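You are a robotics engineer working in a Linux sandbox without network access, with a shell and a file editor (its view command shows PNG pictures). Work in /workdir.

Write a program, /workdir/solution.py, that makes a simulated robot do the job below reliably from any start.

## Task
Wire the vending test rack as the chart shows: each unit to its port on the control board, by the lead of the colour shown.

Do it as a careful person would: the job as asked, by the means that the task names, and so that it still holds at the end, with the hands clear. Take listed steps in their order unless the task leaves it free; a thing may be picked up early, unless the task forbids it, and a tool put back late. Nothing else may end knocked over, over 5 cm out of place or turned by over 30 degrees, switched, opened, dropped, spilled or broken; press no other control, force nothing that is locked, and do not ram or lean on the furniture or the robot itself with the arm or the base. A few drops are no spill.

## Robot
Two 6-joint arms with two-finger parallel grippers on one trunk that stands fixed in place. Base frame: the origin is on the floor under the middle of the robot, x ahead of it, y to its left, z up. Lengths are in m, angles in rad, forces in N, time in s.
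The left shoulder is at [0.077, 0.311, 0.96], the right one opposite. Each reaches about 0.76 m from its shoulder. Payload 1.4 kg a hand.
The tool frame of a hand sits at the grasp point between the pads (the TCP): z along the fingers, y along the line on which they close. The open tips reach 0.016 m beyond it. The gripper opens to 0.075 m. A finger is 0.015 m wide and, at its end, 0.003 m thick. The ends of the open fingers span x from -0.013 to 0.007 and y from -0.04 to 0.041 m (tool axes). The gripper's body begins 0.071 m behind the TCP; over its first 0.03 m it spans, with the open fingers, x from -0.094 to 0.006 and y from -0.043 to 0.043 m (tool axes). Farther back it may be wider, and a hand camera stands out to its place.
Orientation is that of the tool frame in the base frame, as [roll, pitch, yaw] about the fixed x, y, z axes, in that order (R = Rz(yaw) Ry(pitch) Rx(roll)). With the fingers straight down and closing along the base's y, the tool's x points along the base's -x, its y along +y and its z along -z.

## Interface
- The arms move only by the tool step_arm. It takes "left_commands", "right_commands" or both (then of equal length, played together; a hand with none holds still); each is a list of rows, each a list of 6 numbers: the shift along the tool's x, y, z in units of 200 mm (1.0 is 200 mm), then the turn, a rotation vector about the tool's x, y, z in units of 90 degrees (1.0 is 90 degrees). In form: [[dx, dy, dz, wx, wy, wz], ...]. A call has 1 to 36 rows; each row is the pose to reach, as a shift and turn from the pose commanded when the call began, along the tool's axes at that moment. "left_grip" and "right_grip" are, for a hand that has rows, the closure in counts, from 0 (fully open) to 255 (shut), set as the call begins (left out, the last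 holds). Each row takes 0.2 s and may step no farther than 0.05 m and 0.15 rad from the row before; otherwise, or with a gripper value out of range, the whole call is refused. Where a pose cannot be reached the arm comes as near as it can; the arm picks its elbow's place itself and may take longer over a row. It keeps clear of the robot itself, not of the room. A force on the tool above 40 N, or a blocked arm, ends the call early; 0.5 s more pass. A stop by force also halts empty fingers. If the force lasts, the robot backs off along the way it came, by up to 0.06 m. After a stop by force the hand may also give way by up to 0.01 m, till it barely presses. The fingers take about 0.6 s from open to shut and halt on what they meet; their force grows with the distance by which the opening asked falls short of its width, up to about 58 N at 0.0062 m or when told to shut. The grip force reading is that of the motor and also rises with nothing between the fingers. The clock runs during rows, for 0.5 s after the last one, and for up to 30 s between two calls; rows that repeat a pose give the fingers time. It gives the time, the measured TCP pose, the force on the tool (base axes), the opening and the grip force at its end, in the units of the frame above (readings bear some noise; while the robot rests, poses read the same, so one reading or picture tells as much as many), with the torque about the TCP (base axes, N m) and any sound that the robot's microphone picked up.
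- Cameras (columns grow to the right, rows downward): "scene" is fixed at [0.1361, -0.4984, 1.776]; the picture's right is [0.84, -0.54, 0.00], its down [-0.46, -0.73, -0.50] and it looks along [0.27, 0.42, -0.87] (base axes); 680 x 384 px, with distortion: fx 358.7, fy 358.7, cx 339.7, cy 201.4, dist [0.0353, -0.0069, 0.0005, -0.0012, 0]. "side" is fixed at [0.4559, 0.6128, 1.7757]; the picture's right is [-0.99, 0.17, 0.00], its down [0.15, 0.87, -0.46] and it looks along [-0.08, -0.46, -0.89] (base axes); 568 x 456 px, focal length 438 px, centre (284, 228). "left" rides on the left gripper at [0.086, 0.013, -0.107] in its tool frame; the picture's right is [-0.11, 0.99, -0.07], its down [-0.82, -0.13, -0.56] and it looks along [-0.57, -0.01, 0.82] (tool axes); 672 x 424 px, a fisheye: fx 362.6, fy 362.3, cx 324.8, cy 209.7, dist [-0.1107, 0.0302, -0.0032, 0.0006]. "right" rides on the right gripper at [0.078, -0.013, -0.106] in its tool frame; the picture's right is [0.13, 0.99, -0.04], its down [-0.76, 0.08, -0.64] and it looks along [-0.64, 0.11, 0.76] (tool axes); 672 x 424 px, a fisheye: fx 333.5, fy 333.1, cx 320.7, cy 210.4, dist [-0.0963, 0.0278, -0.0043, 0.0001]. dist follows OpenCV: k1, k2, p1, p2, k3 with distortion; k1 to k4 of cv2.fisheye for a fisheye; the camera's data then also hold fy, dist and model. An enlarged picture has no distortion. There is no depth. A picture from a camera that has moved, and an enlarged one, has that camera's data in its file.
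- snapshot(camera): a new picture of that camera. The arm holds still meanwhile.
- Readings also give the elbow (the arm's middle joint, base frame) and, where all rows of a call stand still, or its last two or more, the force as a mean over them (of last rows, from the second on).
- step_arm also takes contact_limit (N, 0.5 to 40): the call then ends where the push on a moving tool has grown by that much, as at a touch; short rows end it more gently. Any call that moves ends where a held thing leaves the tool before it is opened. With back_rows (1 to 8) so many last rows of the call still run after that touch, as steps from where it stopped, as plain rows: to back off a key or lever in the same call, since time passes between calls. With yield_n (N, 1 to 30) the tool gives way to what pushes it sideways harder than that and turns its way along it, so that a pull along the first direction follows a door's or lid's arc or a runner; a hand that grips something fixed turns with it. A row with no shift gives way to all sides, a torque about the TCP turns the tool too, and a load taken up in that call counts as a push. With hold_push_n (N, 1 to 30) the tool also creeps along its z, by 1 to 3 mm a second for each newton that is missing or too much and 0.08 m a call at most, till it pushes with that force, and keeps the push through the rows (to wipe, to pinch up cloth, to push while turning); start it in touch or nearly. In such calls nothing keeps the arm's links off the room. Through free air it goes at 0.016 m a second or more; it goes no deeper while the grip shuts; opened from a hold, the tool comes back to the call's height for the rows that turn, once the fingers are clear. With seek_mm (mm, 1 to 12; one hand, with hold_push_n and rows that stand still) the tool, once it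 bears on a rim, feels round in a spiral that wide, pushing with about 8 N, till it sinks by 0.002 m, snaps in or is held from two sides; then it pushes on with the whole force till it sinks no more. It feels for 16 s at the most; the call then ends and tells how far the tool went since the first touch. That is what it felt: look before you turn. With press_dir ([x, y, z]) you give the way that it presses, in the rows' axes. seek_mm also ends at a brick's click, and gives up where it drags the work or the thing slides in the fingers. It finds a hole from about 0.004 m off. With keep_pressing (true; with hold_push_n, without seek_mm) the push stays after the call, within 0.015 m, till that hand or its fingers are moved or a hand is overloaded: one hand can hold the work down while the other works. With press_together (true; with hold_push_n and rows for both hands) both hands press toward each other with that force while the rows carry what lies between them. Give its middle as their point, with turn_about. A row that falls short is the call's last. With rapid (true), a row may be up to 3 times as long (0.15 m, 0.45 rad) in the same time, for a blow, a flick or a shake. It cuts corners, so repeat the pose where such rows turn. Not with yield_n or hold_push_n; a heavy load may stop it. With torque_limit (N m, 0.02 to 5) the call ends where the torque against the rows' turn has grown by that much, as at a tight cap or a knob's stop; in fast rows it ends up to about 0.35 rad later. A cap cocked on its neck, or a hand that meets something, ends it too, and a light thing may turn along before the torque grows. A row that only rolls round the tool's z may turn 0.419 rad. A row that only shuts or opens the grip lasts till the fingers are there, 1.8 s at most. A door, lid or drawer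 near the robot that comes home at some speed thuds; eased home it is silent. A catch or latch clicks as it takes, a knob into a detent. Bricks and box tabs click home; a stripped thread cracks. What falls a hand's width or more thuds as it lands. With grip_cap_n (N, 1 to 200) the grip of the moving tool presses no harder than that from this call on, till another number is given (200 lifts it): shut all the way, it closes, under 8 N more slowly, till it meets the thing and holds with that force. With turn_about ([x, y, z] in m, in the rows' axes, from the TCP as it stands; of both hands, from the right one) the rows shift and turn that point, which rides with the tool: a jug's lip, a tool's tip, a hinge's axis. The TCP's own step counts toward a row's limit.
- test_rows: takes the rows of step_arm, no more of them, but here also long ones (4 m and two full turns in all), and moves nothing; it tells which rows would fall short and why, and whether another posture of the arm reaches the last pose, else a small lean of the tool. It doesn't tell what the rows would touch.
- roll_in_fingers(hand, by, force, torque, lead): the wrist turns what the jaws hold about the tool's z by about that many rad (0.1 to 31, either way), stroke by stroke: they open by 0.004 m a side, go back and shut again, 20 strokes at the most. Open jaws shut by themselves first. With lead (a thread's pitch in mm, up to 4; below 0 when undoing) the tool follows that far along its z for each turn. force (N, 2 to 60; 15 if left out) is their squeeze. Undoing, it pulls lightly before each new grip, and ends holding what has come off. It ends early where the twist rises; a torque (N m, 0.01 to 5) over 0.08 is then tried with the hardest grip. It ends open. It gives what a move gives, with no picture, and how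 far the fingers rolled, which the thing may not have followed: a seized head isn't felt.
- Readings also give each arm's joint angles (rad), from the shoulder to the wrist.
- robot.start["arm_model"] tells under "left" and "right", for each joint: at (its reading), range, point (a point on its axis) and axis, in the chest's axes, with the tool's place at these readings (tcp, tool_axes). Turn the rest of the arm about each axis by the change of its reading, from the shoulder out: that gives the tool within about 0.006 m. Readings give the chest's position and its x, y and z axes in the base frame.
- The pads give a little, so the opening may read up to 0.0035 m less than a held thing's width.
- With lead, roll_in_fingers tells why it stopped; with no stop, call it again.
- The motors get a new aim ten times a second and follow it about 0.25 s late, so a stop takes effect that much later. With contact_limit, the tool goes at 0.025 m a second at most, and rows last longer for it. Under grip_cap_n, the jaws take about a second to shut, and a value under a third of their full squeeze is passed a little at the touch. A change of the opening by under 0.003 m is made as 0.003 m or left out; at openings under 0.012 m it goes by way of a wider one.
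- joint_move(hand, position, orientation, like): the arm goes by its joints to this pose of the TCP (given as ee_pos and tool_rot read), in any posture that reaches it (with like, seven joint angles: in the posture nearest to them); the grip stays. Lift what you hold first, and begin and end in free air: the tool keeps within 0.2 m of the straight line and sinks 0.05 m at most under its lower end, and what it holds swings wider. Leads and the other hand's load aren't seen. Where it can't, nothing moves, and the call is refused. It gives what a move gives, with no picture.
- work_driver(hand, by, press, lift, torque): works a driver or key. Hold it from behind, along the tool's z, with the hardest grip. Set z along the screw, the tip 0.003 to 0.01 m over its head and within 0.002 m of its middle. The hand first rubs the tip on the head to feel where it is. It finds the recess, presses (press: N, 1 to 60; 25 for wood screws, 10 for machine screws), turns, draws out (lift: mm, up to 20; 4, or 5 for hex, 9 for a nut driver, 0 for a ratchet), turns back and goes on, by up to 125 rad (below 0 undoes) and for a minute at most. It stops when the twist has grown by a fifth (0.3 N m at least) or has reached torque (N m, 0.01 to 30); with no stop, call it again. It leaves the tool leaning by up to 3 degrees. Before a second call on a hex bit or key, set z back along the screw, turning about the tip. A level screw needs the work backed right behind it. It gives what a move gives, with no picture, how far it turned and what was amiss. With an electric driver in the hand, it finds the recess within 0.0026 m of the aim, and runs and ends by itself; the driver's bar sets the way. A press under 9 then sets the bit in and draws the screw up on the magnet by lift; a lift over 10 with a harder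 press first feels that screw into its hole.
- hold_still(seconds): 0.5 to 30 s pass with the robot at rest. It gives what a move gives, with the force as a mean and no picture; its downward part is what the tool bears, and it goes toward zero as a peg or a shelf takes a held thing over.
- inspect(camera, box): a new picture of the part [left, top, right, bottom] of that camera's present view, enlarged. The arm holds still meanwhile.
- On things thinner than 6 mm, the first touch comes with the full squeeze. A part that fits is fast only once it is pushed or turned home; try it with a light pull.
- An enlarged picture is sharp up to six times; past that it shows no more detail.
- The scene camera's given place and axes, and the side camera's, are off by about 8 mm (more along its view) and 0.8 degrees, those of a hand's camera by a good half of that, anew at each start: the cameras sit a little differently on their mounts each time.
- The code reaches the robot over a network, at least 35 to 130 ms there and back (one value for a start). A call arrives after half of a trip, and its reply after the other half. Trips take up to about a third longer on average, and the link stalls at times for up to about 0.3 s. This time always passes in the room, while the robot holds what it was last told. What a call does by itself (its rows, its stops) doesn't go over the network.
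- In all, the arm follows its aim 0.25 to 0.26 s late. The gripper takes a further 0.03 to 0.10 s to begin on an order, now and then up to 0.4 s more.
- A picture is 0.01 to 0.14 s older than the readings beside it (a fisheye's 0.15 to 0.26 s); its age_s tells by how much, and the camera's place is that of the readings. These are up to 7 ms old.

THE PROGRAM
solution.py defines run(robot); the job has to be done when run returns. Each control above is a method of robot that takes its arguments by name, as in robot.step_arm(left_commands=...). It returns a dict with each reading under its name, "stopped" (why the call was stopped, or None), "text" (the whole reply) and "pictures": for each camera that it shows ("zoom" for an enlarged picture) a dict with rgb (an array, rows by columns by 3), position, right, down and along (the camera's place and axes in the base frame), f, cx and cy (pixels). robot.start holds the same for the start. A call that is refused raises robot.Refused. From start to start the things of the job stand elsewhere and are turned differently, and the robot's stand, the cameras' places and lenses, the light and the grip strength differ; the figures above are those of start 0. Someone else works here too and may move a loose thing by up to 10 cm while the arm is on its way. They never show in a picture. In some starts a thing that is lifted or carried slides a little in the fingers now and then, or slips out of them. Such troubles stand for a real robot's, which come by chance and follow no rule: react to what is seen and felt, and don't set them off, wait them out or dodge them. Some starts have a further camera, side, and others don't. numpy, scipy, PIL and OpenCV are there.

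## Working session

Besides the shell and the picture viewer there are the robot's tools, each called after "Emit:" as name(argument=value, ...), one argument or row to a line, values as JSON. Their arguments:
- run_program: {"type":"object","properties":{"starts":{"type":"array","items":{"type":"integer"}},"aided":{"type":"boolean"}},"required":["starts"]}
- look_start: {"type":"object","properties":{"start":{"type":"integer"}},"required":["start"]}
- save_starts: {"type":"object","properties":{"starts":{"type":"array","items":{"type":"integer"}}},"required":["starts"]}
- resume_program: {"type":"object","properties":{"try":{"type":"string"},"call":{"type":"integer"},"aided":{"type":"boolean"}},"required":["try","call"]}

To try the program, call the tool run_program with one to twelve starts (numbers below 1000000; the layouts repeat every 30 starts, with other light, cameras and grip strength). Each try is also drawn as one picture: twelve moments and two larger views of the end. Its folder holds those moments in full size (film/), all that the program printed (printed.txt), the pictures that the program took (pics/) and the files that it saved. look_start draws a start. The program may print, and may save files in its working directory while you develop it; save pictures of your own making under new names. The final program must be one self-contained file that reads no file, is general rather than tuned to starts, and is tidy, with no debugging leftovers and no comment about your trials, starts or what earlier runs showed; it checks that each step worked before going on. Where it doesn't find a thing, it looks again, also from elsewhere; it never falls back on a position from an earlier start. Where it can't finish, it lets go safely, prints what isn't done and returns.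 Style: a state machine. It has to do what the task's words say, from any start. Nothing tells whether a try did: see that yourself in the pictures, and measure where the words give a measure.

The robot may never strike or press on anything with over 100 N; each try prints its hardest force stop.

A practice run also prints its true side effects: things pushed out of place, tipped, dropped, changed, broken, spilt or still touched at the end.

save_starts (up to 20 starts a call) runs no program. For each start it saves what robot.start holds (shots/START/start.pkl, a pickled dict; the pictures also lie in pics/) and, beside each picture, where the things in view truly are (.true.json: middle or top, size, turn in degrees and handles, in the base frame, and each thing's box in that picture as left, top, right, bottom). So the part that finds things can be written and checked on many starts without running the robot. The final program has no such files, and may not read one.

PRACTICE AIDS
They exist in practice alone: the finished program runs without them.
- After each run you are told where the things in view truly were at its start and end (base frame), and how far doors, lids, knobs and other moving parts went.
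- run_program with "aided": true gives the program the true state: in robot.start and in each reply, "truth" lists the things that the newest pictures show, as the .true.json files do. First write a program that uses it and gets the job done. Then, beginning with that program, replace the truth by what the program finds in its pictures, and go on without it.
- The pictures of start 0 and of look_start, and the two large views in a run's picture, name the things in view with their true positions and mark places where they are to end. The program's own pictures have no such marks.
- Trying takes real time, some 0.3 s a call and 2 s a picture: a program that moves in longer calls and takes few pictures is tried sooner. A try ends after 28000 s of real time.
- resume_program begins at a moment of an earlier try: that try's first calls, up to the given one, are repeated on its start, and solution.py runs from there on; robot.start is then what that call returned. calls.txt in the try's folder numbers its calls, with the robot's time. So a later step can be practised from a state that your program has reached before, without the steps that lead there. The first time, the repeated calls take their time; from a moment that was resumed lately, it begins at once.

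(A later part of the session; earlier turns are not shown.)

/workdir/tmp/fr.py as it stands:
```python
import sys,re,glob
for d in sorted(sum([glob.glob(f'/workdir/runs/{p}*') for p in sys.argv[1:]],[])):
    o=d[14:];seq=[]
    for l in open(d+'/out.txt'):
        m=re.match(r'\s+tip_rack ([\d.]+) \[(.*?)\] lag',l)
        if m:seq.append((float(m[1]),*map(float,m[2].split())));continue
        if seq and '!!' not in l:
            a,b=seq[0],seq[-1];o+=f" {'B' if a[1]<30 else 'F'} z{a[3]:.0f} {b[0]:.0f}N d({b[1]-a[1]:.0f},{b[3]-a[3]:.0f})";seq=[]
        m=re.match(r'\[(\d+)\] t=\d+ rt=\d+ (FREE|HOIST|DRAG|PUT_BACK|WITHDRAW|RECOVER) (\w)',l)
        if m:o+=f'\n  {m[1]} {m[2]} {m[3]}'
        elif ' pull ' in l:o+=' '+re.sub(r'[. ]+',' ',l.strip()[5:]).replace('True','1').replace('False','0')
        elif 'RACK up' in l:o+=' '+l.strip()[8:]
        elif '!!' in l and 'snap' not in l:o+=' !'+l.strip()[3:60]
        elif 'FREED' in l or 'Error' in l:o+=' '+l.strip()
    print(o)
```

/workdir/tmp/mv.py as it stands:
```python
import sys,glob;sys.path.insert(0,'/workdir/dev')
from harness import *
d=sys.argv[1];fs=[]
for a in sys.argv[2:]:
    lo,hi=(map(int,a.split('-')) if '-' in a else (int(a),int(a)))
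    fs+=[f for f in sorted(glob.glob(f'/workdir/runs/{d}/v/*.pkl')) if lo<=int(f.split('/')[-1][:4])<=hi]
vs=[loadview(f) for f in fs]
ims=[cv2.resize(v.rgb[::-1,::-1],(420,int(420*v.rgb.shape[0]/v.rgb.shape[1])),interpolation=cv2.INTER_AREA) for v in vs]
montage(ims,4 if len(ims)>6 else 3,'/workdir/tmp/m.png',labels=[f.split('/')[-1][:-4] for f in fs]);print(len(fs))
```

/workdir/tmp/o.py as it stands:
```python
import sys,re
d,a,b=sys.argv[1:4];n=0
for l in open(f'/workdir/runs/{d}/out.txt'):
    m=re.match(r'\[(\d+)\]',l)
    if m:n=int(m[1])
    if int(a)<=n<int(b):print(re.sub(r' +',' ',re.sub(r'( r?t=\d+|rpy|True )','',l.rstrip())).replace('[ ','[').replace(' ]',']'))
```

Emit:
run_program(
  starts=[66,68,72,76,78,79,80,81,86,87,89,62],
  aided=true,
)

```text
start 66: the program ran to its end; ended at 758 s after 723 calls; force stops 0; side effects: none; picture: runs/040_start66/film.png
truly, at the start (base frame, m): yellow lead middle [0.66, 0.441, 0.74]; yellow plug middle [0.768, 0.442, 0.745], turned -109.0 degrees; yellow plug middle [0.745, 0.375, 0.745], turned -109.0 degrees; blue lead middle [0.393, 0.116, 0.741]; blue plug middle [0.471, 0.156, 0.745], turned -86.0 degrees; blue plug middle [0.476, 0.087, 0.745], turned -86.0 degrees; green lead middle [0.388, -0.105, 0.741]; green plug middle [0.472, -0.077, 0.745], turned -94.0 degrees; green plug middle [0.467, -0.147, 0.745], turned -94.0 degrees; white lead middle [0.563, -0.254, 0.74]; white plug middle [0.677, -0.256, 0.745], turned -109.0 degrees; white plug middle [0.653, -0.323, 0.745], turned -109.0 degrees; red lead middle [0.577, -0.366, 0.74]; red plug middle [0.693, -0.399, 0.745], turned -123.0 degrees; red plug middle [0.656, -0.458, 0.745], turned -123.0 degrees
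truly, at the end (base frame, m): yellow lead middle [0.434, 0.197, 0.76]; yellow plug middle [0.521, 0.297, 0.783], turned -89.0 degrees; yellow plug middle [0.521, 0.096, 0.783], turned -91.0 degrees; blue lead middle [0.441, 0.171, 0.772]; blue plug middle [0.521, 0.207, 0.783], turned -90.0 degrees; blue plug middle [0.521, 0.137, 0.783], turned -90.0 degrees; green lead middle [0.441, -0.061, 0.772]; green plug middle [0.521, -0.027, 0.783], turned -91.0 degrees; green plug middle [0.521, -0.097, 0.783], turned -91.0 degrees; white lead middle [0.562, -0.257, 0.743]; white plug middle [0.676, -0.256, 0.746], turned -109.0 degrees; white plug middle [0.648, -0.329, 0.749], turned -91.0 degrees; red lead middle [0.428, -0.118, 0.76]; red plug middle [0.52, 0.014, 0.783], turned -89.0 degrees; red plug middle [0.52, -0.25, 0.784], turned -90.0 degrees

start 68: the program ran to its end; ended at 843 s after 747 calls; force stops 0; side effects: vr yellow lead a on the floor; vr yellow lead b on the floor; picture: runs/040_start68/film.png
truly, at the start (base frame, m): yellow lead middle [0.696, 0.332, 0.734]; yellow plug middle [0.804, 0.328, 0.738], turned -111.0 degrees; yellow plug middle [0.779, 0.263, 0.738], turned -111.0 degrees; blue lead middle [0.425, 0.111, 0.734]; blue plug middle [0.507, 0.145, 0.738], turned -91.0 degrees; blue plug middle [0.506, 0.075, 0.738], turned -91.0 degrees; green lead middle [0.427, -0.12, 0.734]; green plug middle [0.509, -0.086, 0.738], turned -91.0 degrees; green plug middle [0.508, -0.156, 0.738], turned -91.0 degrees; white lead middle [0.683, -0.268, 0.734]; white plug middle [0.789, -0.227, 0.738], turned -87.0 degrees; white plug middle [0.793, -0.297, 0.738], turned -87.0 degrees; red lead middle [0.645, -0.521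, 0.731]; red plug middle [0.748, -0.458, 0.738], turned -75.0 degrees; red plug middle [0.766, -0.526, 0.738], turned -75.0 degrees; vending test rack middle [0.604, 0.018, 0.794], turned -91.0 degrees
truly, at the end (base frame, m): yellow lead middle [0.72, 0.614, 0.001]; yellow plug middle [0.687, 0.527, 0.002], turned 44.0 degrees; yellow plug middle [0.604, 0.726, 0.0], turned 81.0 degrees; blue lead middle [0.464, 0.163, 0.765]; blue plug middle [0.546, 0.196, 0.776], turned -91.0 degrees; blue plug middle [0.544, 0.126, 0.776], turned -91.0 degrees; green lead middle [0.46, -0.071, 0.765]; green plug middle [0.541, -0.038, 0.776], turned -91.0 degrees; green plug middle [0.54, -0.108, 0.776], turned -91.0 degrees; white lead middle [0.452, -0.063, 0.756]; white plug middle [0.541, 0.044, 0.776], turned -90.0 degrees; white plug middle [0.537, -0.189, 0.776], turned -91.0 degrees; red lead middle [0.446, -0.126, 0.753]; red plug middle [0.54, 0.003, 0.776], turned -90.0 degrees; red plug middle [0.536, -0.261, 0.776], turned -91.0 degrees

start 72: the program ran to its end; ended at 558 s after 534 calls; force stops 0; side effects: none; picture: runs/040_start72/film.png
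truly, at the start (base frame, m): yellow lead middle [0.462, 0.461, 0.74]; yellow plug middle [0.563, 0.499, 0.745], turned -89.0 degrees; yellow plug middle [0.565, 0.429, 0.745], turned -89.0 degrees; blue lead middle [0.304, 0.173, 0.74]; blue plug middle [0.38, 0.218, 0.745], turned -83.0 degrees; blue plug middle [0.389, 0.148, 0.745], turned -83.0 degrees; green lead middle [0.31, -0.045, 0.74]; green plug middle [0.389, -0.005, 0.745], turned -87.0 degrees; green plug middle [0.393, -0.075, 0.745], turned -87.0 degrees; white lead middle [0.561, -0.24, 0.74]; white plug middle [0.645, -0.157, 0.745], turned -99.0 degrees; white plug middle [0.634, -0.226, 0.745], turned -99.0 degrees; red lead middle [0.59, -0.416, 0.74]; red plug middle [0.699, -0.365, 0.745], turned -82.0 degrees; red plug middle [0.709, -0.434, 0.745], turned -82.0 degrees
truly, at the end (base frame, m): yellow lead middle [0.336, 0.24, 0.76]; yellow plug middle [0.416, 0.345, 0.782], turned -85.0 degrees; yellow plug middle [0.429, 0.145, 0.782], turned -88.0 degrees; blue lead middle [0.343, 0.215, 0.772]; blue plug middle [0.421, 0.255, 0.782], turned -87.0 degrees; blue plug middle [0.426, 0.185, 0.782], turned -86.0 degrees; green lead middle [0.36, -0.019, 0.763]; green plug middle [0.436, 0.021, 0.782], turned -86.0 degrees; green plug middle [0.441, -0.048, 0.782], turned -86.0 degrees; white lead middle [0.357, -0.032, 0.762]; white plug middle [0.429, 0.103, 0.782], turned -86.0 degrees; white plug middle [0.443, -0.129, 0.782], turned -88.0 degrees; red lead middle [0.348, -0.073, 0.761]; red plug middle [0.432, 0.062, 0.783], turned -86.0 degrees; red plug middle [0.447, -0.201, 0.783], turned -86.0 degrees

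start 76: the program ran to its end; ended at 574 s after 508 calls; force stops 0; side effects: none; picture: runs/040_start76/film.png
truly, at the start (base frame, m): yellow lead middle [0.501, 0.358, 0.733]; yellow plug middle [0.6, 0.404, 0.737], turned -84.0 degrees; yellow plug middle [0.607, 0.334, 0.737], turned -84.0 degrees; blue lead middle [0.338, 0.074, 0.733]; blue plug middle [0.422, 0.102, 0.737], turned -95.0 degrees; blue plug middle [0.416, 0.032, 0.737], turned -95.0 degrees; green lead middle [0.321, -0.118, 0.733]; green plug middle [0.404, -0.085, 0.737], turned -92.0 degrees; green plug middle [0.402, -0.155, 0.737], turned -92.0 degrees; white lead middle [0.567, -0.352, 0.733]; white plug middle [0.67, -0.304, 0.737], turned -83.0 degrees; white plug middle [0.679, -0.373, 0.737], turned -83.0 degrees; red lead middle [0.569, -0.536, 0.733]; red plug middle [0.686, -0.503, 0.737], turned -91.0 degrees; red plug middle [0.684, -0.573, 0.737], turned -91.0 degrees
truly, at the end (base frame, m): yellow lead middle [0.385, 0.163, 0.752]; yellow plug middle [0.482, 0.254, 0.775], turned -94.0 degrees; yellow plug middle [0.462, 0.055, 0.775], turned -97.0 degrees; blue lead middle [0.39, 0.137, 0.764]; blue plug middle [0.473, 0.165, 0.775], turned -96.0 degrees; blue plug middle [0.466, 0.095, 0.775], turned -95.0 degrees; green lead middle [0.366, -0.095, 0.764]; green plug middle [0.45, -0.068, 0.775], turned -96.0 degrees; green plug middle [0.443, -0.138, 0.775], turned -96.0 degrees; white lead middle [0.358, -0.092, 0.749]; white plug middle [0.456, 0.013, 0.775], turned -95.0 degrees; white plug middle [0.434, -0.218, 0.775], turned -97.0 degrees; red lead middle [0.347, -0.149, 0.752]; red plug middle [0.451, -0.028, 0.775], turned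 -95.0 degrees; red plug middle [0.427, -0.29, 0.775], turned -95.0 degrees

start 78: the program ran to its end; ended at 614 s after 602 calls; force stops 0; side effects: none; picture: runs/040_start78/film.png
truly, at the start (base frame, m): yellow lead middle [0.607, 0.38, 0.748]; yellow plug middle [0.702, 0.402, 0.753], turned -84.0 degrees; yellow plug middle [0.71, 0.333, 0.753], turned -84.0 degrees; blue lead middle [0.37, 0.15, 0.749]; blue plug middle [0.454, 0.175, 0.753], turned -97.0 degrees; blue plug middle [0.446, 0.106, 0.753], turned -97.0 degrees; green lead middle [0.34, -0.096, 0.749]; green plug middle [0.422, -0.063, 0.753], turned -91.0 degrees; green plug middle [0.42, -0.133, 0.753], turned -91.0 degrees; white lead middle [0.497, -0.342, 0.748]; white plug middle [0.61, -0.326, 0.753], turned -100.0 degrees; white plug middle [0.597, -0.395, 0.753], turned -100.0 degrees; red lead middle [0.569, -0.485, 0.748]; red plug middle [0.675, -0.427, 0.753], turned -78.0 degrees; red plug middle [0.689, -0.496, 0.753], turned -78.0 degrees
truly, at the end (base frame, m): yellow lead middle [0.423, 0.238, 0.768]; yellow plug middle [0.519, 0.315, 0.79], turned -96.0 degrees; yellow plug middle [0.492, 0.117, 0.79], turned -100.0 degrees; blue lead middle [0.423, 0.203, 0.78]; blue plug middle [0.508, 0.226, 0.79], turned -98.0 degrees; blue plug middle [0.498, 0.157, 0.79], turned -98.0 degrees; green lead middle [0.389, -0.028, 0.78]; green plug middle [0.474, -0.005, 0.79], turned -99.0 degrees; green plug middle [0.463, -0.075, 0.79], turned -98.0 degrees; white lead middle [0.379, -0.026, 0.767]; white plug middle [0.484, 0.076, 0.79], turned -97.0 degrees; white plug middle [0.45, -0.154, 0.79], turned -99.0 degrees; red lead middle [0.368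, -0.08, 0.768]; red plug middle [0.478, 0.036, 0.79], turned -98.0 degrees; red plug middle [0.439, -0.225, 0.791], turned -98.0 degrees

start 79: the program ran to its end; ended at 637 s after 582 calls; force stops 0; side effects: none; picture: runs/040_start79/film.png
truly, at the start (base frame, m): yellow lead middle [0.694, 0.481, 0.746]; yellow plug middle [0.8, 0.46, 0.75], turned -120.0 degrees; yellow plug middle [0.765, 0.399, 0.75], turned -120.0 degrees; blue lead middle [0.398, 0.138, 0.746]; blue plug middle [0.481, 0.169, 0.75], turned -93.0 degrees; blue plug middle [0.477, 0.099, 0.75], turned -93.0 degrees; green lead middle [0.381, -0.017, 0.746]; green plug middle [0.452, 0.036, 0.75], turned -76.0 degrees; green plug middle [0.469, -0.032, 0.75], turned -76.0 degrees; white lead middle [0.503, -0.365, 0.745]; white plug middle [0.586, -0.288, 0.75], turned -65.0 degrees; white plug middle [0.615, -0.351, 0.75], turned -65.0 degrees; red lead middle [0.64, -0.453, 0.745]; red plug middle [0.761, -0.451, 0.75], turned -106.0 degrees; red plug middle [0.742, -0.518, 0.75], turned -106.0 degrees
truly, at the end (base frame, m): yellow lead middle [0.446, 0.242, 0.765]; yellow plug middle [0.541, 0.335, 0.788], turned -93.0 degrees; yellow plug middle [0.525, 0.136, 0.788], turned -96.0 degrees; blue lead middle [0.451, 0.217, 0.778]; blue plug middle [0.534, 0.246, 0.788], turned -95.0 degrees; blue plug middle [0.528, 0.176, 0.788], turned -94.0 degrees; green lead middle [0.433, -0.016, 0.777]; green plug middle [0.516, 0.013, 0.788], turned -95.0 degrees; green plug middle [0.511, -0.057, 0.788], turned -94.0 degrees; white lead middle [0.423, -0.015, 0.764]; white plug middle [0.521, 0.094, 0.788], turned -93.0 degrees; white plug middle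 [0.503, -0.138, 0.788], turned -95.0 degrees; red lead middle [0.415, -0.071, 0.766]; red plug middle [0.517, 0.053, 0.788], turned -94.0 degrees; red plug middle [0.497, -0.21, 0.788], turned -94.0 degrees

start 80: the program ran to its end; ended at 748 s after 691 calls; force stops 0; side effects: none; picture: runs/040_start80/film.png
truly, at the start (base frame, m): yellow lead middle [0.611, 0.506, 0.743]; yellow plug middle [0.675, 0.573, 0.747], turned -45.0 degrees; yellow plug middle [0.724, 0.523, 0.747], turned -45.0 degrees; blue lead middle [0.356, 0.207, 0.743]; blue plug middle [0.435, 0.247, 0.747], turned -87.0 degrees; blue plug middle [0.438, 0.177, 0.747], turned -87.0 degrees; green lead middle [0.372, 0.014, 0.743]; green plug middle [0.458, 0.036, 0.747], turned -99.0 degrees; green plug middle [0.447, -0.033, 0.747], turned -99.0 degrees; white lead middle [0.632, -0.184, 0.743]; white plug middle [0.741, -0.133, 0.747], turned -96.0 degrees; white plug middle [0.733, -0.202, 0.747], turned -96.0 degrees; red lead middle [0.621, -0.34, 0.743]; red plug middle [0.737, -0.306, 0.747], turned -91.0 degrees; red plug middle [0.736, -0.376, 0.747], turned -91.0 degrees; vending test rack middle [0.556, 0.155, 0.803], turned -87.0 degrees
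truly, at the end (base frame, m): yellow lead middle [0.4, 0.324, 0.762]; yellow plug middle [0.48, 0.418, 0.785], turned -85.0 degrees; yellow plug middle [0.49, 0.218, 0.785], turned -88.0 degrees; blue lead middle [0.407, 0.289, 0.775]; blue plug middle [0.485, 0.328, 0.785], turned -87.0 degrees; blue plug middle [0.489, 0.259, 0.785], turned -87.0 degrees; green lead middle [0.418, 0.056, 0.775]; green plug middle [0.497, 0.095, 0.785], turned -87.0 degrees; green plug middle [0.501, 0.025, 0.785], turned -87.0 degrees; white lead middle [0.367, 0.054, 0.743]; white plug middle [0.449, 0.175, 0.747], turned -74.0 degrees; white plug middle [0.463, -0.054, 0.747], turned -132.0 degrees; red lead middle [0.407, -0.002, 0.764]; red plug middle [0.492, 0.135, 0.785], turned -86.0 degrees; red plug middle [0.507, -0.128, 0.785], turned -87.0 degrees; vending test rack middle [0.556, 0.155, 0.803], turned -87.0 degrees

start 81: the program ran to its end; ended at 616 s after 564 calls; force stops 0; side effects: none; picture: runs/040_start81/film.png
truly, at the start (base frame, m): yellow lead middle [0.577, 0.395, 0.739]; yellow plug middle [0.678, 0.434, 0.743], turned -88.0 degrees; yellow plug middle [0.68, 0.364, 0.743], turned -88.0 degrees; blue lead middle [0.373, 0.077, 0.739]; blue plug middle [0.457, 0.106, 0.743], turned -95.0 degrees; blue plug middle [0.451, 0.036, 0.743], turned -94.0 degrees; green lead middle [0.379, -0.048, 0.739]; green plug middle [0.463, -0.019, 0.743], turned -94.0 degrees; green plug middle [0.457, -0.089, 0.743], turned -94.0 degrees; white lead middle [0.623, -0.291, 0.739]; white plug middle [0.736, -0.253, 0.743], turned -103.0 degrees; red lead middle [0.645, -0.505, 0.731]; red plug middle [0.706, -0.402, 0.743],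 turned -47.0 degrees; red plug middle [0.754, -0.453, 0.743], turned -47.0 degrees; vending test rack middle [0.566, 0.047, 0.799], turned -84.0 degrees
truly, at the end (base frame, m): yellow lead middle [0.407, 0.199, 0.755]; yellow plug middle [0.48, 0.307, 0.781], turned -83.0 degrees; yellow plug middle [0.499, 0.108, 0.781], turned -86.0 degrees; blue lead middle [0.411, 0.175, 0.77]; blue plug middle [0.489, 0.218, 0.781], turned -85.0 degrees; blue plug middle [0.494, 0.148, 0.781], turned -84.0 degrees; green lead middle [0.434, -0.058, 0.77]; green plug middle [0.511, -0.015, 0.781], turned -85.0 degrees; green plug middle [0.517, -0.085, 0.781], turned -84.0 degrees; white lead middle [0.426, -0.066, 0.759]; white plug middle [0.501, 0.066, 0.781], turned -84.0 degrees; white plug middle [0.523, -0.165, 0.781], turned -86.0 degrees; red lead middle [0.425, -0.114, 0.758]; red plug middle [0.504, 0.025, 0.781], turned -84.0 degrees; red plug middle [0.53, -0.237, 0.781], turned -85.0 degrees

start 86: the program ran to its end; ended at 706 s after 601 calls; force stops 0; side effects: none; picture: runs/040_start86/film.png
truly, at the start (base frame, m): yellow lead middle [0.626, 0.194, 0.735]; yellow plug middle [0.713, 0.258, 0.74], turned -73.0 degrees; yellow plug middle [0.734, 0.191, 0.74], turned -73.0 degrees; blue lead middle [0.354, 0.032, 0.736]; blue plug middle [0.427, 0.081, 0.74], turned -80.0 degrees; blue plug middle [0.44, 0.012, 0.74], turned -80.0 degrees; green lead middle [0.334, -0.171, 0.736]; green plug middle [0.412, -0.128, 0.74], turned -85.0 degrees; green plug middle [0.418, -0.198, 0.74], turned -85.0 degrees; white lead middle [0.553, -0.396, 0.735]; white plug middle [0.672, -0.394, 0.74], turned -118.0 degrees;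 white plug middle [0.639, -0.456, 0.74], turned -118.0 degrees; red lead middle [0.587, -0.488, 0.735]; red plug middle [0.712, -0.485, 0.74], turned -112.0 degrees; red plug middle [0.685, -0.55, 0.74], turned -112.0 degrees
truly, at the end (base frame, m): yellow lead middle [0.375, 0.1, 0.753]; yellow plug middle [0.439, 0.221, 0.743], turned -59.0 degrees; yellow plug middle [0.486, 0.023, 0.777], turned -94.0 degrees; blue lead middle [0.41, 0.102, 0.767]; blue plug middle [0.492, 0.134, 0.777], turned -93.0 degrees; blue plug middle [0.488, 0.064, 0.777], turned -92.0 degrees; green lead middle [0.398, -0.131, 0.767]; green plug middle [0.481, -0.1, 0.777], turned -93.0 degrees; green plug middle [0.476, -0.17, 0.777], turned -93.0 degrees; white lead middle [0.39, -0.135, 0.754]; white plug middle [0.483, -0.018, 0.777], turned -92.0 degrees; white plug middle [0.472, -0.251, 0.777], turned -93.0 degrees; red lead middle [0.382, -0.191, 0.755]; red plug middle [0.48, -0.059, 0.777], turned -92.0 degrees; red plug middle [0.469, -0.323, 0.778], turned -93.0 degrees

start 87: the program ran to its end; ended at 541 s after 500 calls; force stops 0; side effects: none; picture: runs/040_start87/film.png
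truly, at the start (base frame, m): yellow lead middle [0.605, 0.262, 0.743]; yellow plug middle [0.708, 0.295, 0.748], turned -91.0 degrees; yellow plug middle [0.707, 0.225, 0.748], turned -91.0 degrees; blue lead middle [0.366, -0.018, 0.743]; blue plug middle [0.454, -0.018, 0.748], turned -113.0 degrees; blue plug middle [0.426, -0.082, 0.748], turned -113.0 degrees; green lead middle [0.34, -0.228, 0.743]; green plug middle [0.429, -0.231, 0.748], turned -115.0 degrees; green plug middle [0.399, -0.294, 0.748], turned -115.0 degrees; white lead middle [0.396, -0.446, 0.743]; white plug middle [0.506, -0.473, 0.748], turned -122.0 degrees; white plug middle [0.469, -0.533, 0.748], turned -122.0 degrees; red lead middle [0.491, -0.583, 0.743]; red plug middle [0.607, -0.549, 0.748], turned -90.0 degrees; red plug middle [0.606, -0.619, 0.748], turned -90.0 degrees; vending test rack middle [0.556, -0.106, 0.803], turned -91.0 degrees
truly, at the end (base frame, m): yellow lead middle [0.41, 0.063, 0.763]; yellow plug middle [0.498, 0.161, 0.785], turned -90.0 degrees; yellow plug middle [0.495, -0.039, 0.785], turned -92.0 degrees; blue lead middle [0.416, 0.038, 0.775]; blue plug middle [0.497, 0.072, 0.785], turned -91.0 degrees; blue plug middle [0.496, 0.002, 0.785], turned -91.0 degrees; green lead middle [0.412, -0.196, 0.775]; green plug middle [0.493, -0.162, 0.785], turned -91.0 degrees; green plug middle [0.493, -0.232, 0.785], turned -91.0 degrees; white lead middle [0.402, -0.195, 0.762]; white plug middle [0.493, -0.081, 0.785], turned -89.0 degrees; white plug middle [0.49, -0.313, 0.785], turned -92.0 degrees; red lead middle [0.398, -0.252, 0.763]; red plug middle [0.492, -0.122, 0.785], turned -90.0 degrees; red plug middle [0.489, -0.385, 0.785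], turned -91.0 degrees

start 89: the program ran to its end; ended at 591 s after 520 calls; force stops 0; side effects: none; picture: runs/040_start89/film.png
truly, at the start (base frame, m): yellow lead middle [0.655, 0.146, 0.736]; yellow plug middle [0.72, 0.233, 0.741], turned -55.0 degrees; yellow plug middle [0.759, 0.175, 0.741], turned -55.0 degrees; blue lead middle [0.406, 0.049, 0.737]; blue plug middle [0.486, 0.087, 0.741], turned -88.0 degrees; blue plug middle [0.488, 0.017, 0.741], turned -88.0 degrees; green lead middle [0.387, -0.231, 0.737]; green plug middle [0.463, -0.185, 0.741], turned -82.0 degrees; green plug middle [0.473, -0.255, 0.741], turned -82.0 degrees; white lead middle [0.639, -0.412, 0.736]; white plug middle [0.74, -0.345, 0.741], turned -98.0 degrees; white plug middle [0.73, -0.415, 0.741], turned -99.0 degrees; red lead middle [0.661, -0.611, 0.736]; red plug middle [0.744, -0.524, 0.741], turned -60.0 degrees; red plug middle [0.778, -0.585, 0.741], turned -60.0 degrees; vending test rack middle [0.583, -0.08, 0.797], turned -89.0 degrees
truly, at the end (base frame, m): yellow lead middle [0.655, 0.146, 0.736]; yellow plug middle [0.72, 0.233, 0.741], turned -55.0 degrees; yellow plug middle [0.759, 0.175, 0.741], turned -55.0 degrees; blue lead middle [0.439, 0.06, 0.767]; blue plug middle [0.519, 0.096, 0.778], turned -89.0 degrees; blue plug middle [0.52, 0.026, 0.778], turned -89.0 degrees; green lead middle [0.442, -0.172, 0.767]; green plug middle [0.522, -0.137, 0.778], turned -90.0 degrees; green plug middle [0.523, -0.207, 0.778], turned -91.0 degrees; white lead middle [0.437, -0.185, 0.756]; white plug middle [0.52, -0.056, 0.778], turned -88.0 degrees; white plug middle [0.522, -0.288, 0.778], turned -91.0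 degrees; red lead middle [0.43, -0.23, 0.756]; red plug middle [0.52, -0.097, 0.778], turned -89.0 degrees; red plug middle [0.524, -0.361, 0.779], turned -89.0 degrees

start 62: the program ran to its end; ended at 720 s after 598 calls; force stops 0; side effects: none; picture: runs/040_start62/film.png
truly, at the start (base frame, m): yellow lead middle [0.698, 0.289, 0.75]; yellow plug middle [0.806, 0.29, 0.755], turned -108.0 degrees; yellow plug middle [0.784, 0.224, 0.755], turned -108.0 degrees; blue lead middle [0.4, 0.016, 0.75]; blue plug middle [0.485, 0.039, 0.755], turned -98.0 degrees; blue plug middle [0.476, -0.03, 0.755], turned -98.0 degrees; green lead middle [0.381, -0.245, 0.75]; green plug middle [0.464, -0.213, 0.755], turned -92.0 degrees; green plug middle [0.461, -0.283, 0.755], turned -92.0 degrees; white lead middle [0.498, -0.49, 0.751]; white plug middle [0.611, -0.45, 0.755], turned -81.0 degrees; white plug middle [0.598, -0.498, 0.755], turned -73.0 degrees; red lead middle [0.541, -0.565, 0.752]; red plug middle [0.658, -0.571, 0.754], turned -106.0 degrees; red plug middle [0.647, -0.619, 0.755], turned -106.0 degrees
truly, at the end (base frame, m): yellow lead middle [0.455, 0.078, 0.77]; yellow plug middle [0.548, 0.171, 0.792], turned -93.0 degrees; yellow plug middle [0.534, -0.029, 0.792], turned -96.0 degrees; blue lead middle [0.459, 0.052, 0.782]; blue plug middle [0.542, 0.082, 0.792], turned -94.0 degrees; blue plug middle [0.537, 0.012, 0.792], turned -94.0 degrees; green lead middle [0.464, -0.15, 0.784]; green plug middle [0.526, -0.152, 0.792], turned -93.0 degrees; green plug middle [0.521, -0.221, 0.792], turned -95.0 degrees; white lead middle [0.443, -0.16, 0.775]; white plug middle [0.53, -0.07, 0.792], turned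 -94.0 degrees; white plug middle [0.513, -0.302, 0.792], turned -95.0 degrees; red lead middle [0.436, -0.235, 0.782]; red plug middle [0.527, -0.111, 0.793], turned 87.0 degrees; red plug middle [0.508, -0.374, 0.792], turned 85.0 degrees
```

```bash
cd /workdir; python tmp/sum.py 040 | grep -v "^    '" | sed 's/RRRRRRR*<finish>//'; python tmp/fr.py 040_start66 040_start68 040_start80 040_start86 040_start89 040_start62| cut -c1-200
```

```text
040_start62 [597] t=716 rt=1171 FINISH red COINS 
    blue@45: lPc?aeuR(KE,14) lPcaeuR(A,14)
    green@112: lPcaXL lPcaeuR(E,16) lPcaeuR(BI,12)
    yellow@199: l-----Ds lPHcaeuR(B,18) lPcaeuR(CO,14)
    white@315: lPHcaeuR(C,16) lPcaeuR(DI,12)
    red@403: l-----Ds l-PW l-PHcL l-PcL lPcaeuR(MO,14) lPcaeuR(D,16)
040_start66 [722] t=755 rt=1098 FINISH red COINS 
    blue@45: lPcaeuR(KE,16) lPcaeuR(A,12)
    green@113: lPcaeuR(E,16) lPcaeuR(BI,16)
    yellow@190: l-PHcL lPcaeuR(B,16) lPcaeuR(CO,16)
    white@300: l--PHFFT lDW lDW l---------DW lDW l--------DW lDW lDW lDW
    red@547: lPW lPW lPW lPW lPW lPHcaeuR(D,18) lPcaeuR(MO,14)
    END ['A', 'B', 'BILLS', 'COINS', 'D', 'E', 'KEYPAD', 'MOTOR'] 8
040_start68 [746] t=840 rt=1342 FINISH red KEYPAD 
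    blue@45: lPcaeuR(KE,14) lPcaeuR(A,16)
    green@115: lPcaeuR(E,16) lPcaeuR(BI,16)
    yellow@190: l-----------Ds l-----Ds l--PHFFT l--DFs l-PW l
    white@392: l----------------Ds l--------------Ds l--PHFcL lPcaeuR(C,16) lPcabaeuR(DI,14)
    red@603: l-------Ds lPHcaeuR(D,18) lPcaeuR(MO,16)
    END ['A', 'BILLS', 'C', 'D', 'DISPLAY', 'E', 'KEYPAD', 'MOTOR'] 8
040_start72 [533] t=556 rt=985 FINISH red COINS 
    blue@45: lPcaeuR(KE,14) lPcaeuR(A,-)GuR(A,12)
    green@139: lPcaeuR(E,14) lPcaeuR(BI,16)
    yellow@210: lPHcaebaeuR(B,12) lPcaeuR(CO,14)
    white@311: l--PHcL lPcaeuR(C,16) lPcaeuR(DI,14)
    red@418: lPHcaeuR(D,12) lPcaeuR(MO,12)
040_start76 [507] t=571 rt=1009 FINISH red COINS 
    blue@45: lPcaeuR(KE,14) lPcaeuR(A,16)
    green@114: lPcaeuR(E,14) lPcaeuR(BI,20)
    yellow@184: lPHcaeuR(B,20) lPcaeuR(CO,16)
    white@278: lPHFcaeuR(C,16) lPcaeuR(DI,12)
    red@391: lPHcaeuR(D,14) lPcaeuR(MO,12)
040_start78 [601] t=611 rt=1090 FINISH red COINS 
    blue@45: lPcabaeuR(KE,12) lPcababaeubaeuR(A,12)
    green@175: lPcaeuR(E,14) lPcaeuR(BI,14)
    yellow@246: l--PHcL lPcaeuR(B,18) lPcaeuR(CO,12)
    white@355: lPHcaebaeuR(C,14) lPcaeuR(DI,18)
    red@462: lPHcabaeuR(D,12) lPcaeuR(MO,12)
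040_start79 [581] t=634 rt=1071 FINISH red COINS 
    blue@45: lPcaeuR(KE,16) lPcaeuR(A,3)
    green@121: lPcaeuR(BI,14) lPcaeuR(E,12)
    yellow@199: l----------Ds lPHcabaeuR(B,12) lPcaeuR(CO,14)
    white@327: lPHcaeuR(C,14) lPcaeuR(DI,18)
    red@415: l-----Ds l-PHcL lPcaeuR(D,16) lPcaeuR(MO,12)
040_start80 [690] t=746 rt=1237 FINISH red COINS 
    blue@45: lPcaeuR(KE,14) lPcaeuR(A,14)
    green@122: lPcaeuR(E,14) lPcaeuR(BI,16)
    yellow@190: l-PHcL lPcaeuR(B,14) lPcaeuR(CO,14)
    white@296: l-PHcL lPcababababababaXL l-PcL l-PcL l-PcL l-PcL l-PcL l-PcL l-PcL l-PcL
    red@542: lPHcaeuR(D,12) l-PcL l-PcL lPcaeuR(MO,14)
    END ['A', 'B', 'BILLS', 'COINS', 'D', 'E', 'KEYPAD', 'MOTOR'] 8
040_start81 [563] t=614 rt=1074 FINISH red COINS 
    blue@45: lPcaeuR(KE,16) lPcaeuR(A,12)
    green@115: lPcaeuR(BI,14) lPcaeuR(E,12)
    yellow@185: lPHFcaeuR(B,14) lPcaeuR(CO,14)
    white@305: l--PHcL lPcababaebaeuR(C,16) lPcaeuR(DI,12)
    red@445: lPHcaeuR(D,10) lPcaeuR(MO,16)
040_start86 [600] t=702 rt=1164 FINISH red KEYPAD 
    blue@45: lPcaeubaeuR(KE,16) lPcaeuR(A,18)
    green@139: lPcaeuR(E,12) lPcaeuR(BI,14)
    yellow@211: l--------------- l--PW l--PHFcL lPcaeuR(B,16) lPcaXL lPcaXL lPcaXL
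    white@387: lPHcaeuR(C,18) lPcaeuR(DI,14)
    red@475: lPHcaeuR(D,12) lPcaebaeuR(MO,14)
    END ['A', 'B', 'BILLS', 'C', 'D', 'DISPLAY', 'E', 'KEYPAD', 'MOTOR'] 9
040_start87 [499] t=537 rt=940 FINISH red COINS 
    blue@45: lPcaeuR(KE,14) lPcaeuR(A,12)
    green@120: lPcaeuR(E,16) lPcaeuR(BI,16)
    yellow@191: lPHcaeuR(B,14) lPcaeuR(CO,16)
    white@283: lPHcaeuR(C,16) lPcaeuR(DI,14)
    red@368: lPHcaeuR(D,12) lPcabaeuR(MO,12)
040_start89 [519] t=587 rt=917 FINISH red KEYPAD 
    blue@45: lPcaeuR(KE,12) lPcaeuR(A,14)
    green@116: lPcaeuR(E,14) lPcaeuR(BI,14)
    yellow@188: l------------------- l--------------------- l---------------------
    white@225: l--PDs lPDs lPHcabaeuR(C,14) lPcaeuR(DI,14)
    red@380: l----------------Ds lPHcaeuR(D,16) lPcaeuR(MO,14)
    END ['A', 'BILLS', 'C', 'D', 'DISPLAY', 'E', 'KEYPAD', 'MOTOR'] 8
040_start62
  126 RECOVER g
  211 DRAG y 1 [ 51 400 32 ]
  235 HOIST y 1 [ 84 409 453 ]
  324 HOIST w 1 [ 67 -408 455 ]
  415 DRAG r 1 [ 21 -440 34 ]
  437 WITHDRAW r
  450 HOIST r 1 [ 43 -447 452 ]
040_start66
  201 HOIST y 1 [107 402 449 ]
  309 HOIST w 0 [ 93 -355 80 ]
  313 FREE w F z127 20N d(-7,4) 0 [ 88 -395 40 ] 0 [ 95 -356 75 ]
  343 FREE w
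  343 PUT_BACK w
  359 DRAG w
  363 WITHDRAW w
  377 DRAG w
  382 WITHDRAW w
  405 DRAG w
  410 WITHDRAW w
  429 DRAG w
  434 WITHDRAW w
  457 DRAG w
  462 WITHDRAW w
  485 DRAG w
  490 WITHDRAW w
  513 DRAG w
  518 WITHDRAW w
  541 DRAG w !right stopped in row 10 (right hand): the arm was blocked
  545 WITHDRAW w
  556 WITHDRAW r
  567 WITHDRAW r
  578 WITHDRAW r
  589 WITHDRAW r
  600 WITHDRAW r
  614 HOIST r 1 [ 125 -422 451 ]
040_start68
  202 DRAG y 1 [ 42 400 34 ]
  229 DRAG y 1 [ 58 400 34 ]
  251 HOIST y 0 [122 425 158 ]
  259 FREE y F z111 19N d(-6,5) 1 [162 467 48 ] 0 [122 407 170 ]
  289 FREE y
  289 PUT_BACK y
  309 DRAG y 0 [ 58 366 25 ]
  318 FREE y F z109 22N d(-8,5) 1 [ 20 455 31 ] 1 [ 94 425 453 ] !left None thud, thud [  6.2 468.4  18.1] rpy[165.2  29.5 
  375 WITHDRAW y
  404 DRAG w 1 [ 8 -401 35 ]
  435 DRAG w 1 [ 22 -380 41 ]
  463 HOIST w 0 [ 109 -375 146 ]
  470 FREE w F z127 20N d(-15,9) 1 [ 134 -468 51 ] 1 [ 103 -426 449 ]
  615 DRAG r 1 [ 36 -450 33 ]
  638 HOIST r 1 [ 88 -423 449 ]
040_start80
  201 HOIST y 1 [110 392 450 ]
  307 HOIST w 1 [ 145 -410 453 ]
  417 RECOVER w
  553 HOIST r 1 [ 124 -461 452 ]
040_start86
  232 WITHDRAW y
  244 HOIST y 0 [166 313 76 ]
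  248 FREE y F z107 16N d(-12,8) 1 [154 463 57 ] 1 [115 429 451 ]
  346 RECOVER y
  364 RECOVER y
  382 RECOVER y
  398 HOIST w 1 [ 145 -411 451 ]
  485 HOIST r 1 [ 146 -427 453 ]
040_start89
  239 DRAG w 1 [ 76 -398 35 ]
  267 DRAG w 1 [ 30 -398 36 ]
  291 HOIST w 1 [ 101 -395 453 ]
  392 DRAG r 1 [ 10 -452 35 ]
  415 HOIST r 1 [ 87 -419 455 ]
```

```bash
cd /workdir && python tmp/o.py 040_start80 324 356 | cut -c1-190; echo ...; python tmp/o.py 040_start80 417 452 | cut -c1-190; python tmp/mv.py 040_start80 330-346 423
```

```text
[324] LAND white None
[326] CARRY white None
 measure_hold w 0.0128 [-20.4 0.2 11.5] [-178.9 46.7 -179.1]
[329] LAY_DOWN white None
[332] CHOOSE_LEAD white None ([-69.9 -243.1 7.] [0. 0. -24.], [-71.6 -294. 7.] [0. 0. -13.])
[332] LOCATE white None
[334] PLAN white None ([-69.9 -243.1 7.] [0. 0. -24.], [-71.6 -294. 7.] [0. 0. -13.])
 plan_grasp (twist [0. 0. 0.] hold [-10.9 0. 10.4] [180. 43. 180.] open 0.036 plug [-61.8 -244.1 9.5] [-0.9 -7.7 -25.8], [-13. 26. 45.] [0. 0. 0.])
[334] PICK white C
 confirm ([-70.5 -239.9 8.8] [0.1 -1.3 -23.3], 0.83)
 settle [0.6 1.2 2.2]
 confirm ([-70.9 -239.2 9.1] [-1.1 -1.1 -23.2], 0.43)
 settle [0.5 -0.5 -0.1]
[341] CARRY white C
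 sight_rack tip [-31.8 -0.6 18.] [-54.3 25.4 62.9] [0. -0.3 -0.1]
 measure_hold w 0.0128 [-12.8 0.1 9.7] [-179.1 42. -179.4]
[345] ALIGN white C
 measure_hold w 0.0128 [-12.3 0.2 9.5] [-178.6 42.1 -179.1]
 sight_rack tip [-19.1 -0.5 -2.3] [-41.6 25.5 42.9] [0. 0.3 0.2]
 sight_rack tip [-13.4 -0.3 -2.4] [-35.9 25.5 42.5] [-0.2 -0.2 0.4]
 sight_rack tip [-5.3 -4.1 -1.7] [-27.8 21.8 43.1] [0.5 -0.4 0.3]
 sight_rack tip [-5.2 -3.9 -2.] [-27.7 22. 42.9] [0.5 -0.4 0.3]
 sight_rack tip [-2.8 -0.8 11.3] [-25.3 25.1 55.8] [1.6 -1.2 0.3]
...
[417] ALIGN white C
[417] RECOVER white C
[418] LAY_DOWN white None
[421] CHOOSE_LEAD white None ([-60.2 18.8 7.] [0. 0. 12.], [-72.6 -236.9 7.] [0. 0. -65.])
[421] LOCATE white None
[423] PLAN white None ([-60.2 18.8 7.] [0. 0. 12.], [-72.6 -236.9 7.] [0. 0. -65.])
 plan_grasp None
 plan_grasp (twist [0. 0. 0.] hold [-10.3 0. 11.] [180. 40. 180.] open 0.036 plug [-72.1 22.3 9.] [-0.8 -2.5 12.], [-70. 26. 7.] [0. 0. 0.])
[423] PICK white None
 confirm ([-82.9 21.8 5.7] [4.6 -1.8 12.6], 0.90)
 settle [1.3 2.5 1.4]
 confirm ([-85.1 22.9 5.] [2.9 -1. 12.8], 0.67)
 settle [-0.5 -0. -0.6]
[430] CARRY white None
 measure_hold w 0.0128 [-11.1 0. 11.2] [179.9 39. 179.7]
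[433] LAY_DOWN white None
[436] CHOOSE_LEAD white None ([-58.9 24.7 7.] [0. 0. 11.], [-72.6 -236.9 7.] [0. 0. -63.])
[436] LOCATE white None
[438] PLAN white None ([-58.9 24.7 7.] [0. 0. 11.], [-72.6 -236.9 7.] [0. 0. -63.])
 plan_grasp None
 plan_grasp (twist [0. 0. 0.] hold [-10.3 0. 11.] [180. 40. 180.] open 0.036 plug [-73. 27. 6.5] [-1.8 -2.8 10.9], [-70. 26. 7.] [0. 0. 0.])
[438] PICK white None
 confirm ([-80.1 28. 5.3] [0.2 -1.9 11.7], 0.87)
 settle [1.2 2. 3.1]
 confirm ([-83.5 28.8 4.8] [0.8 -0.8 12.], 0.67)
 settle [-0.5 -1. -1.]
[445] CARRY white None
 measure_hold w 0.0128 [-12. 0.1 9.9] [-179.8 38.9 180.]
[448] LAY_DOWN white None
[451] CHOOSE_LEAD white None ([-60.7 26.8 7.] [0. 0. 12.], [-72.6 -236.9 7.] [0. 0. -63.])
[451] LOCATE white None
7
```

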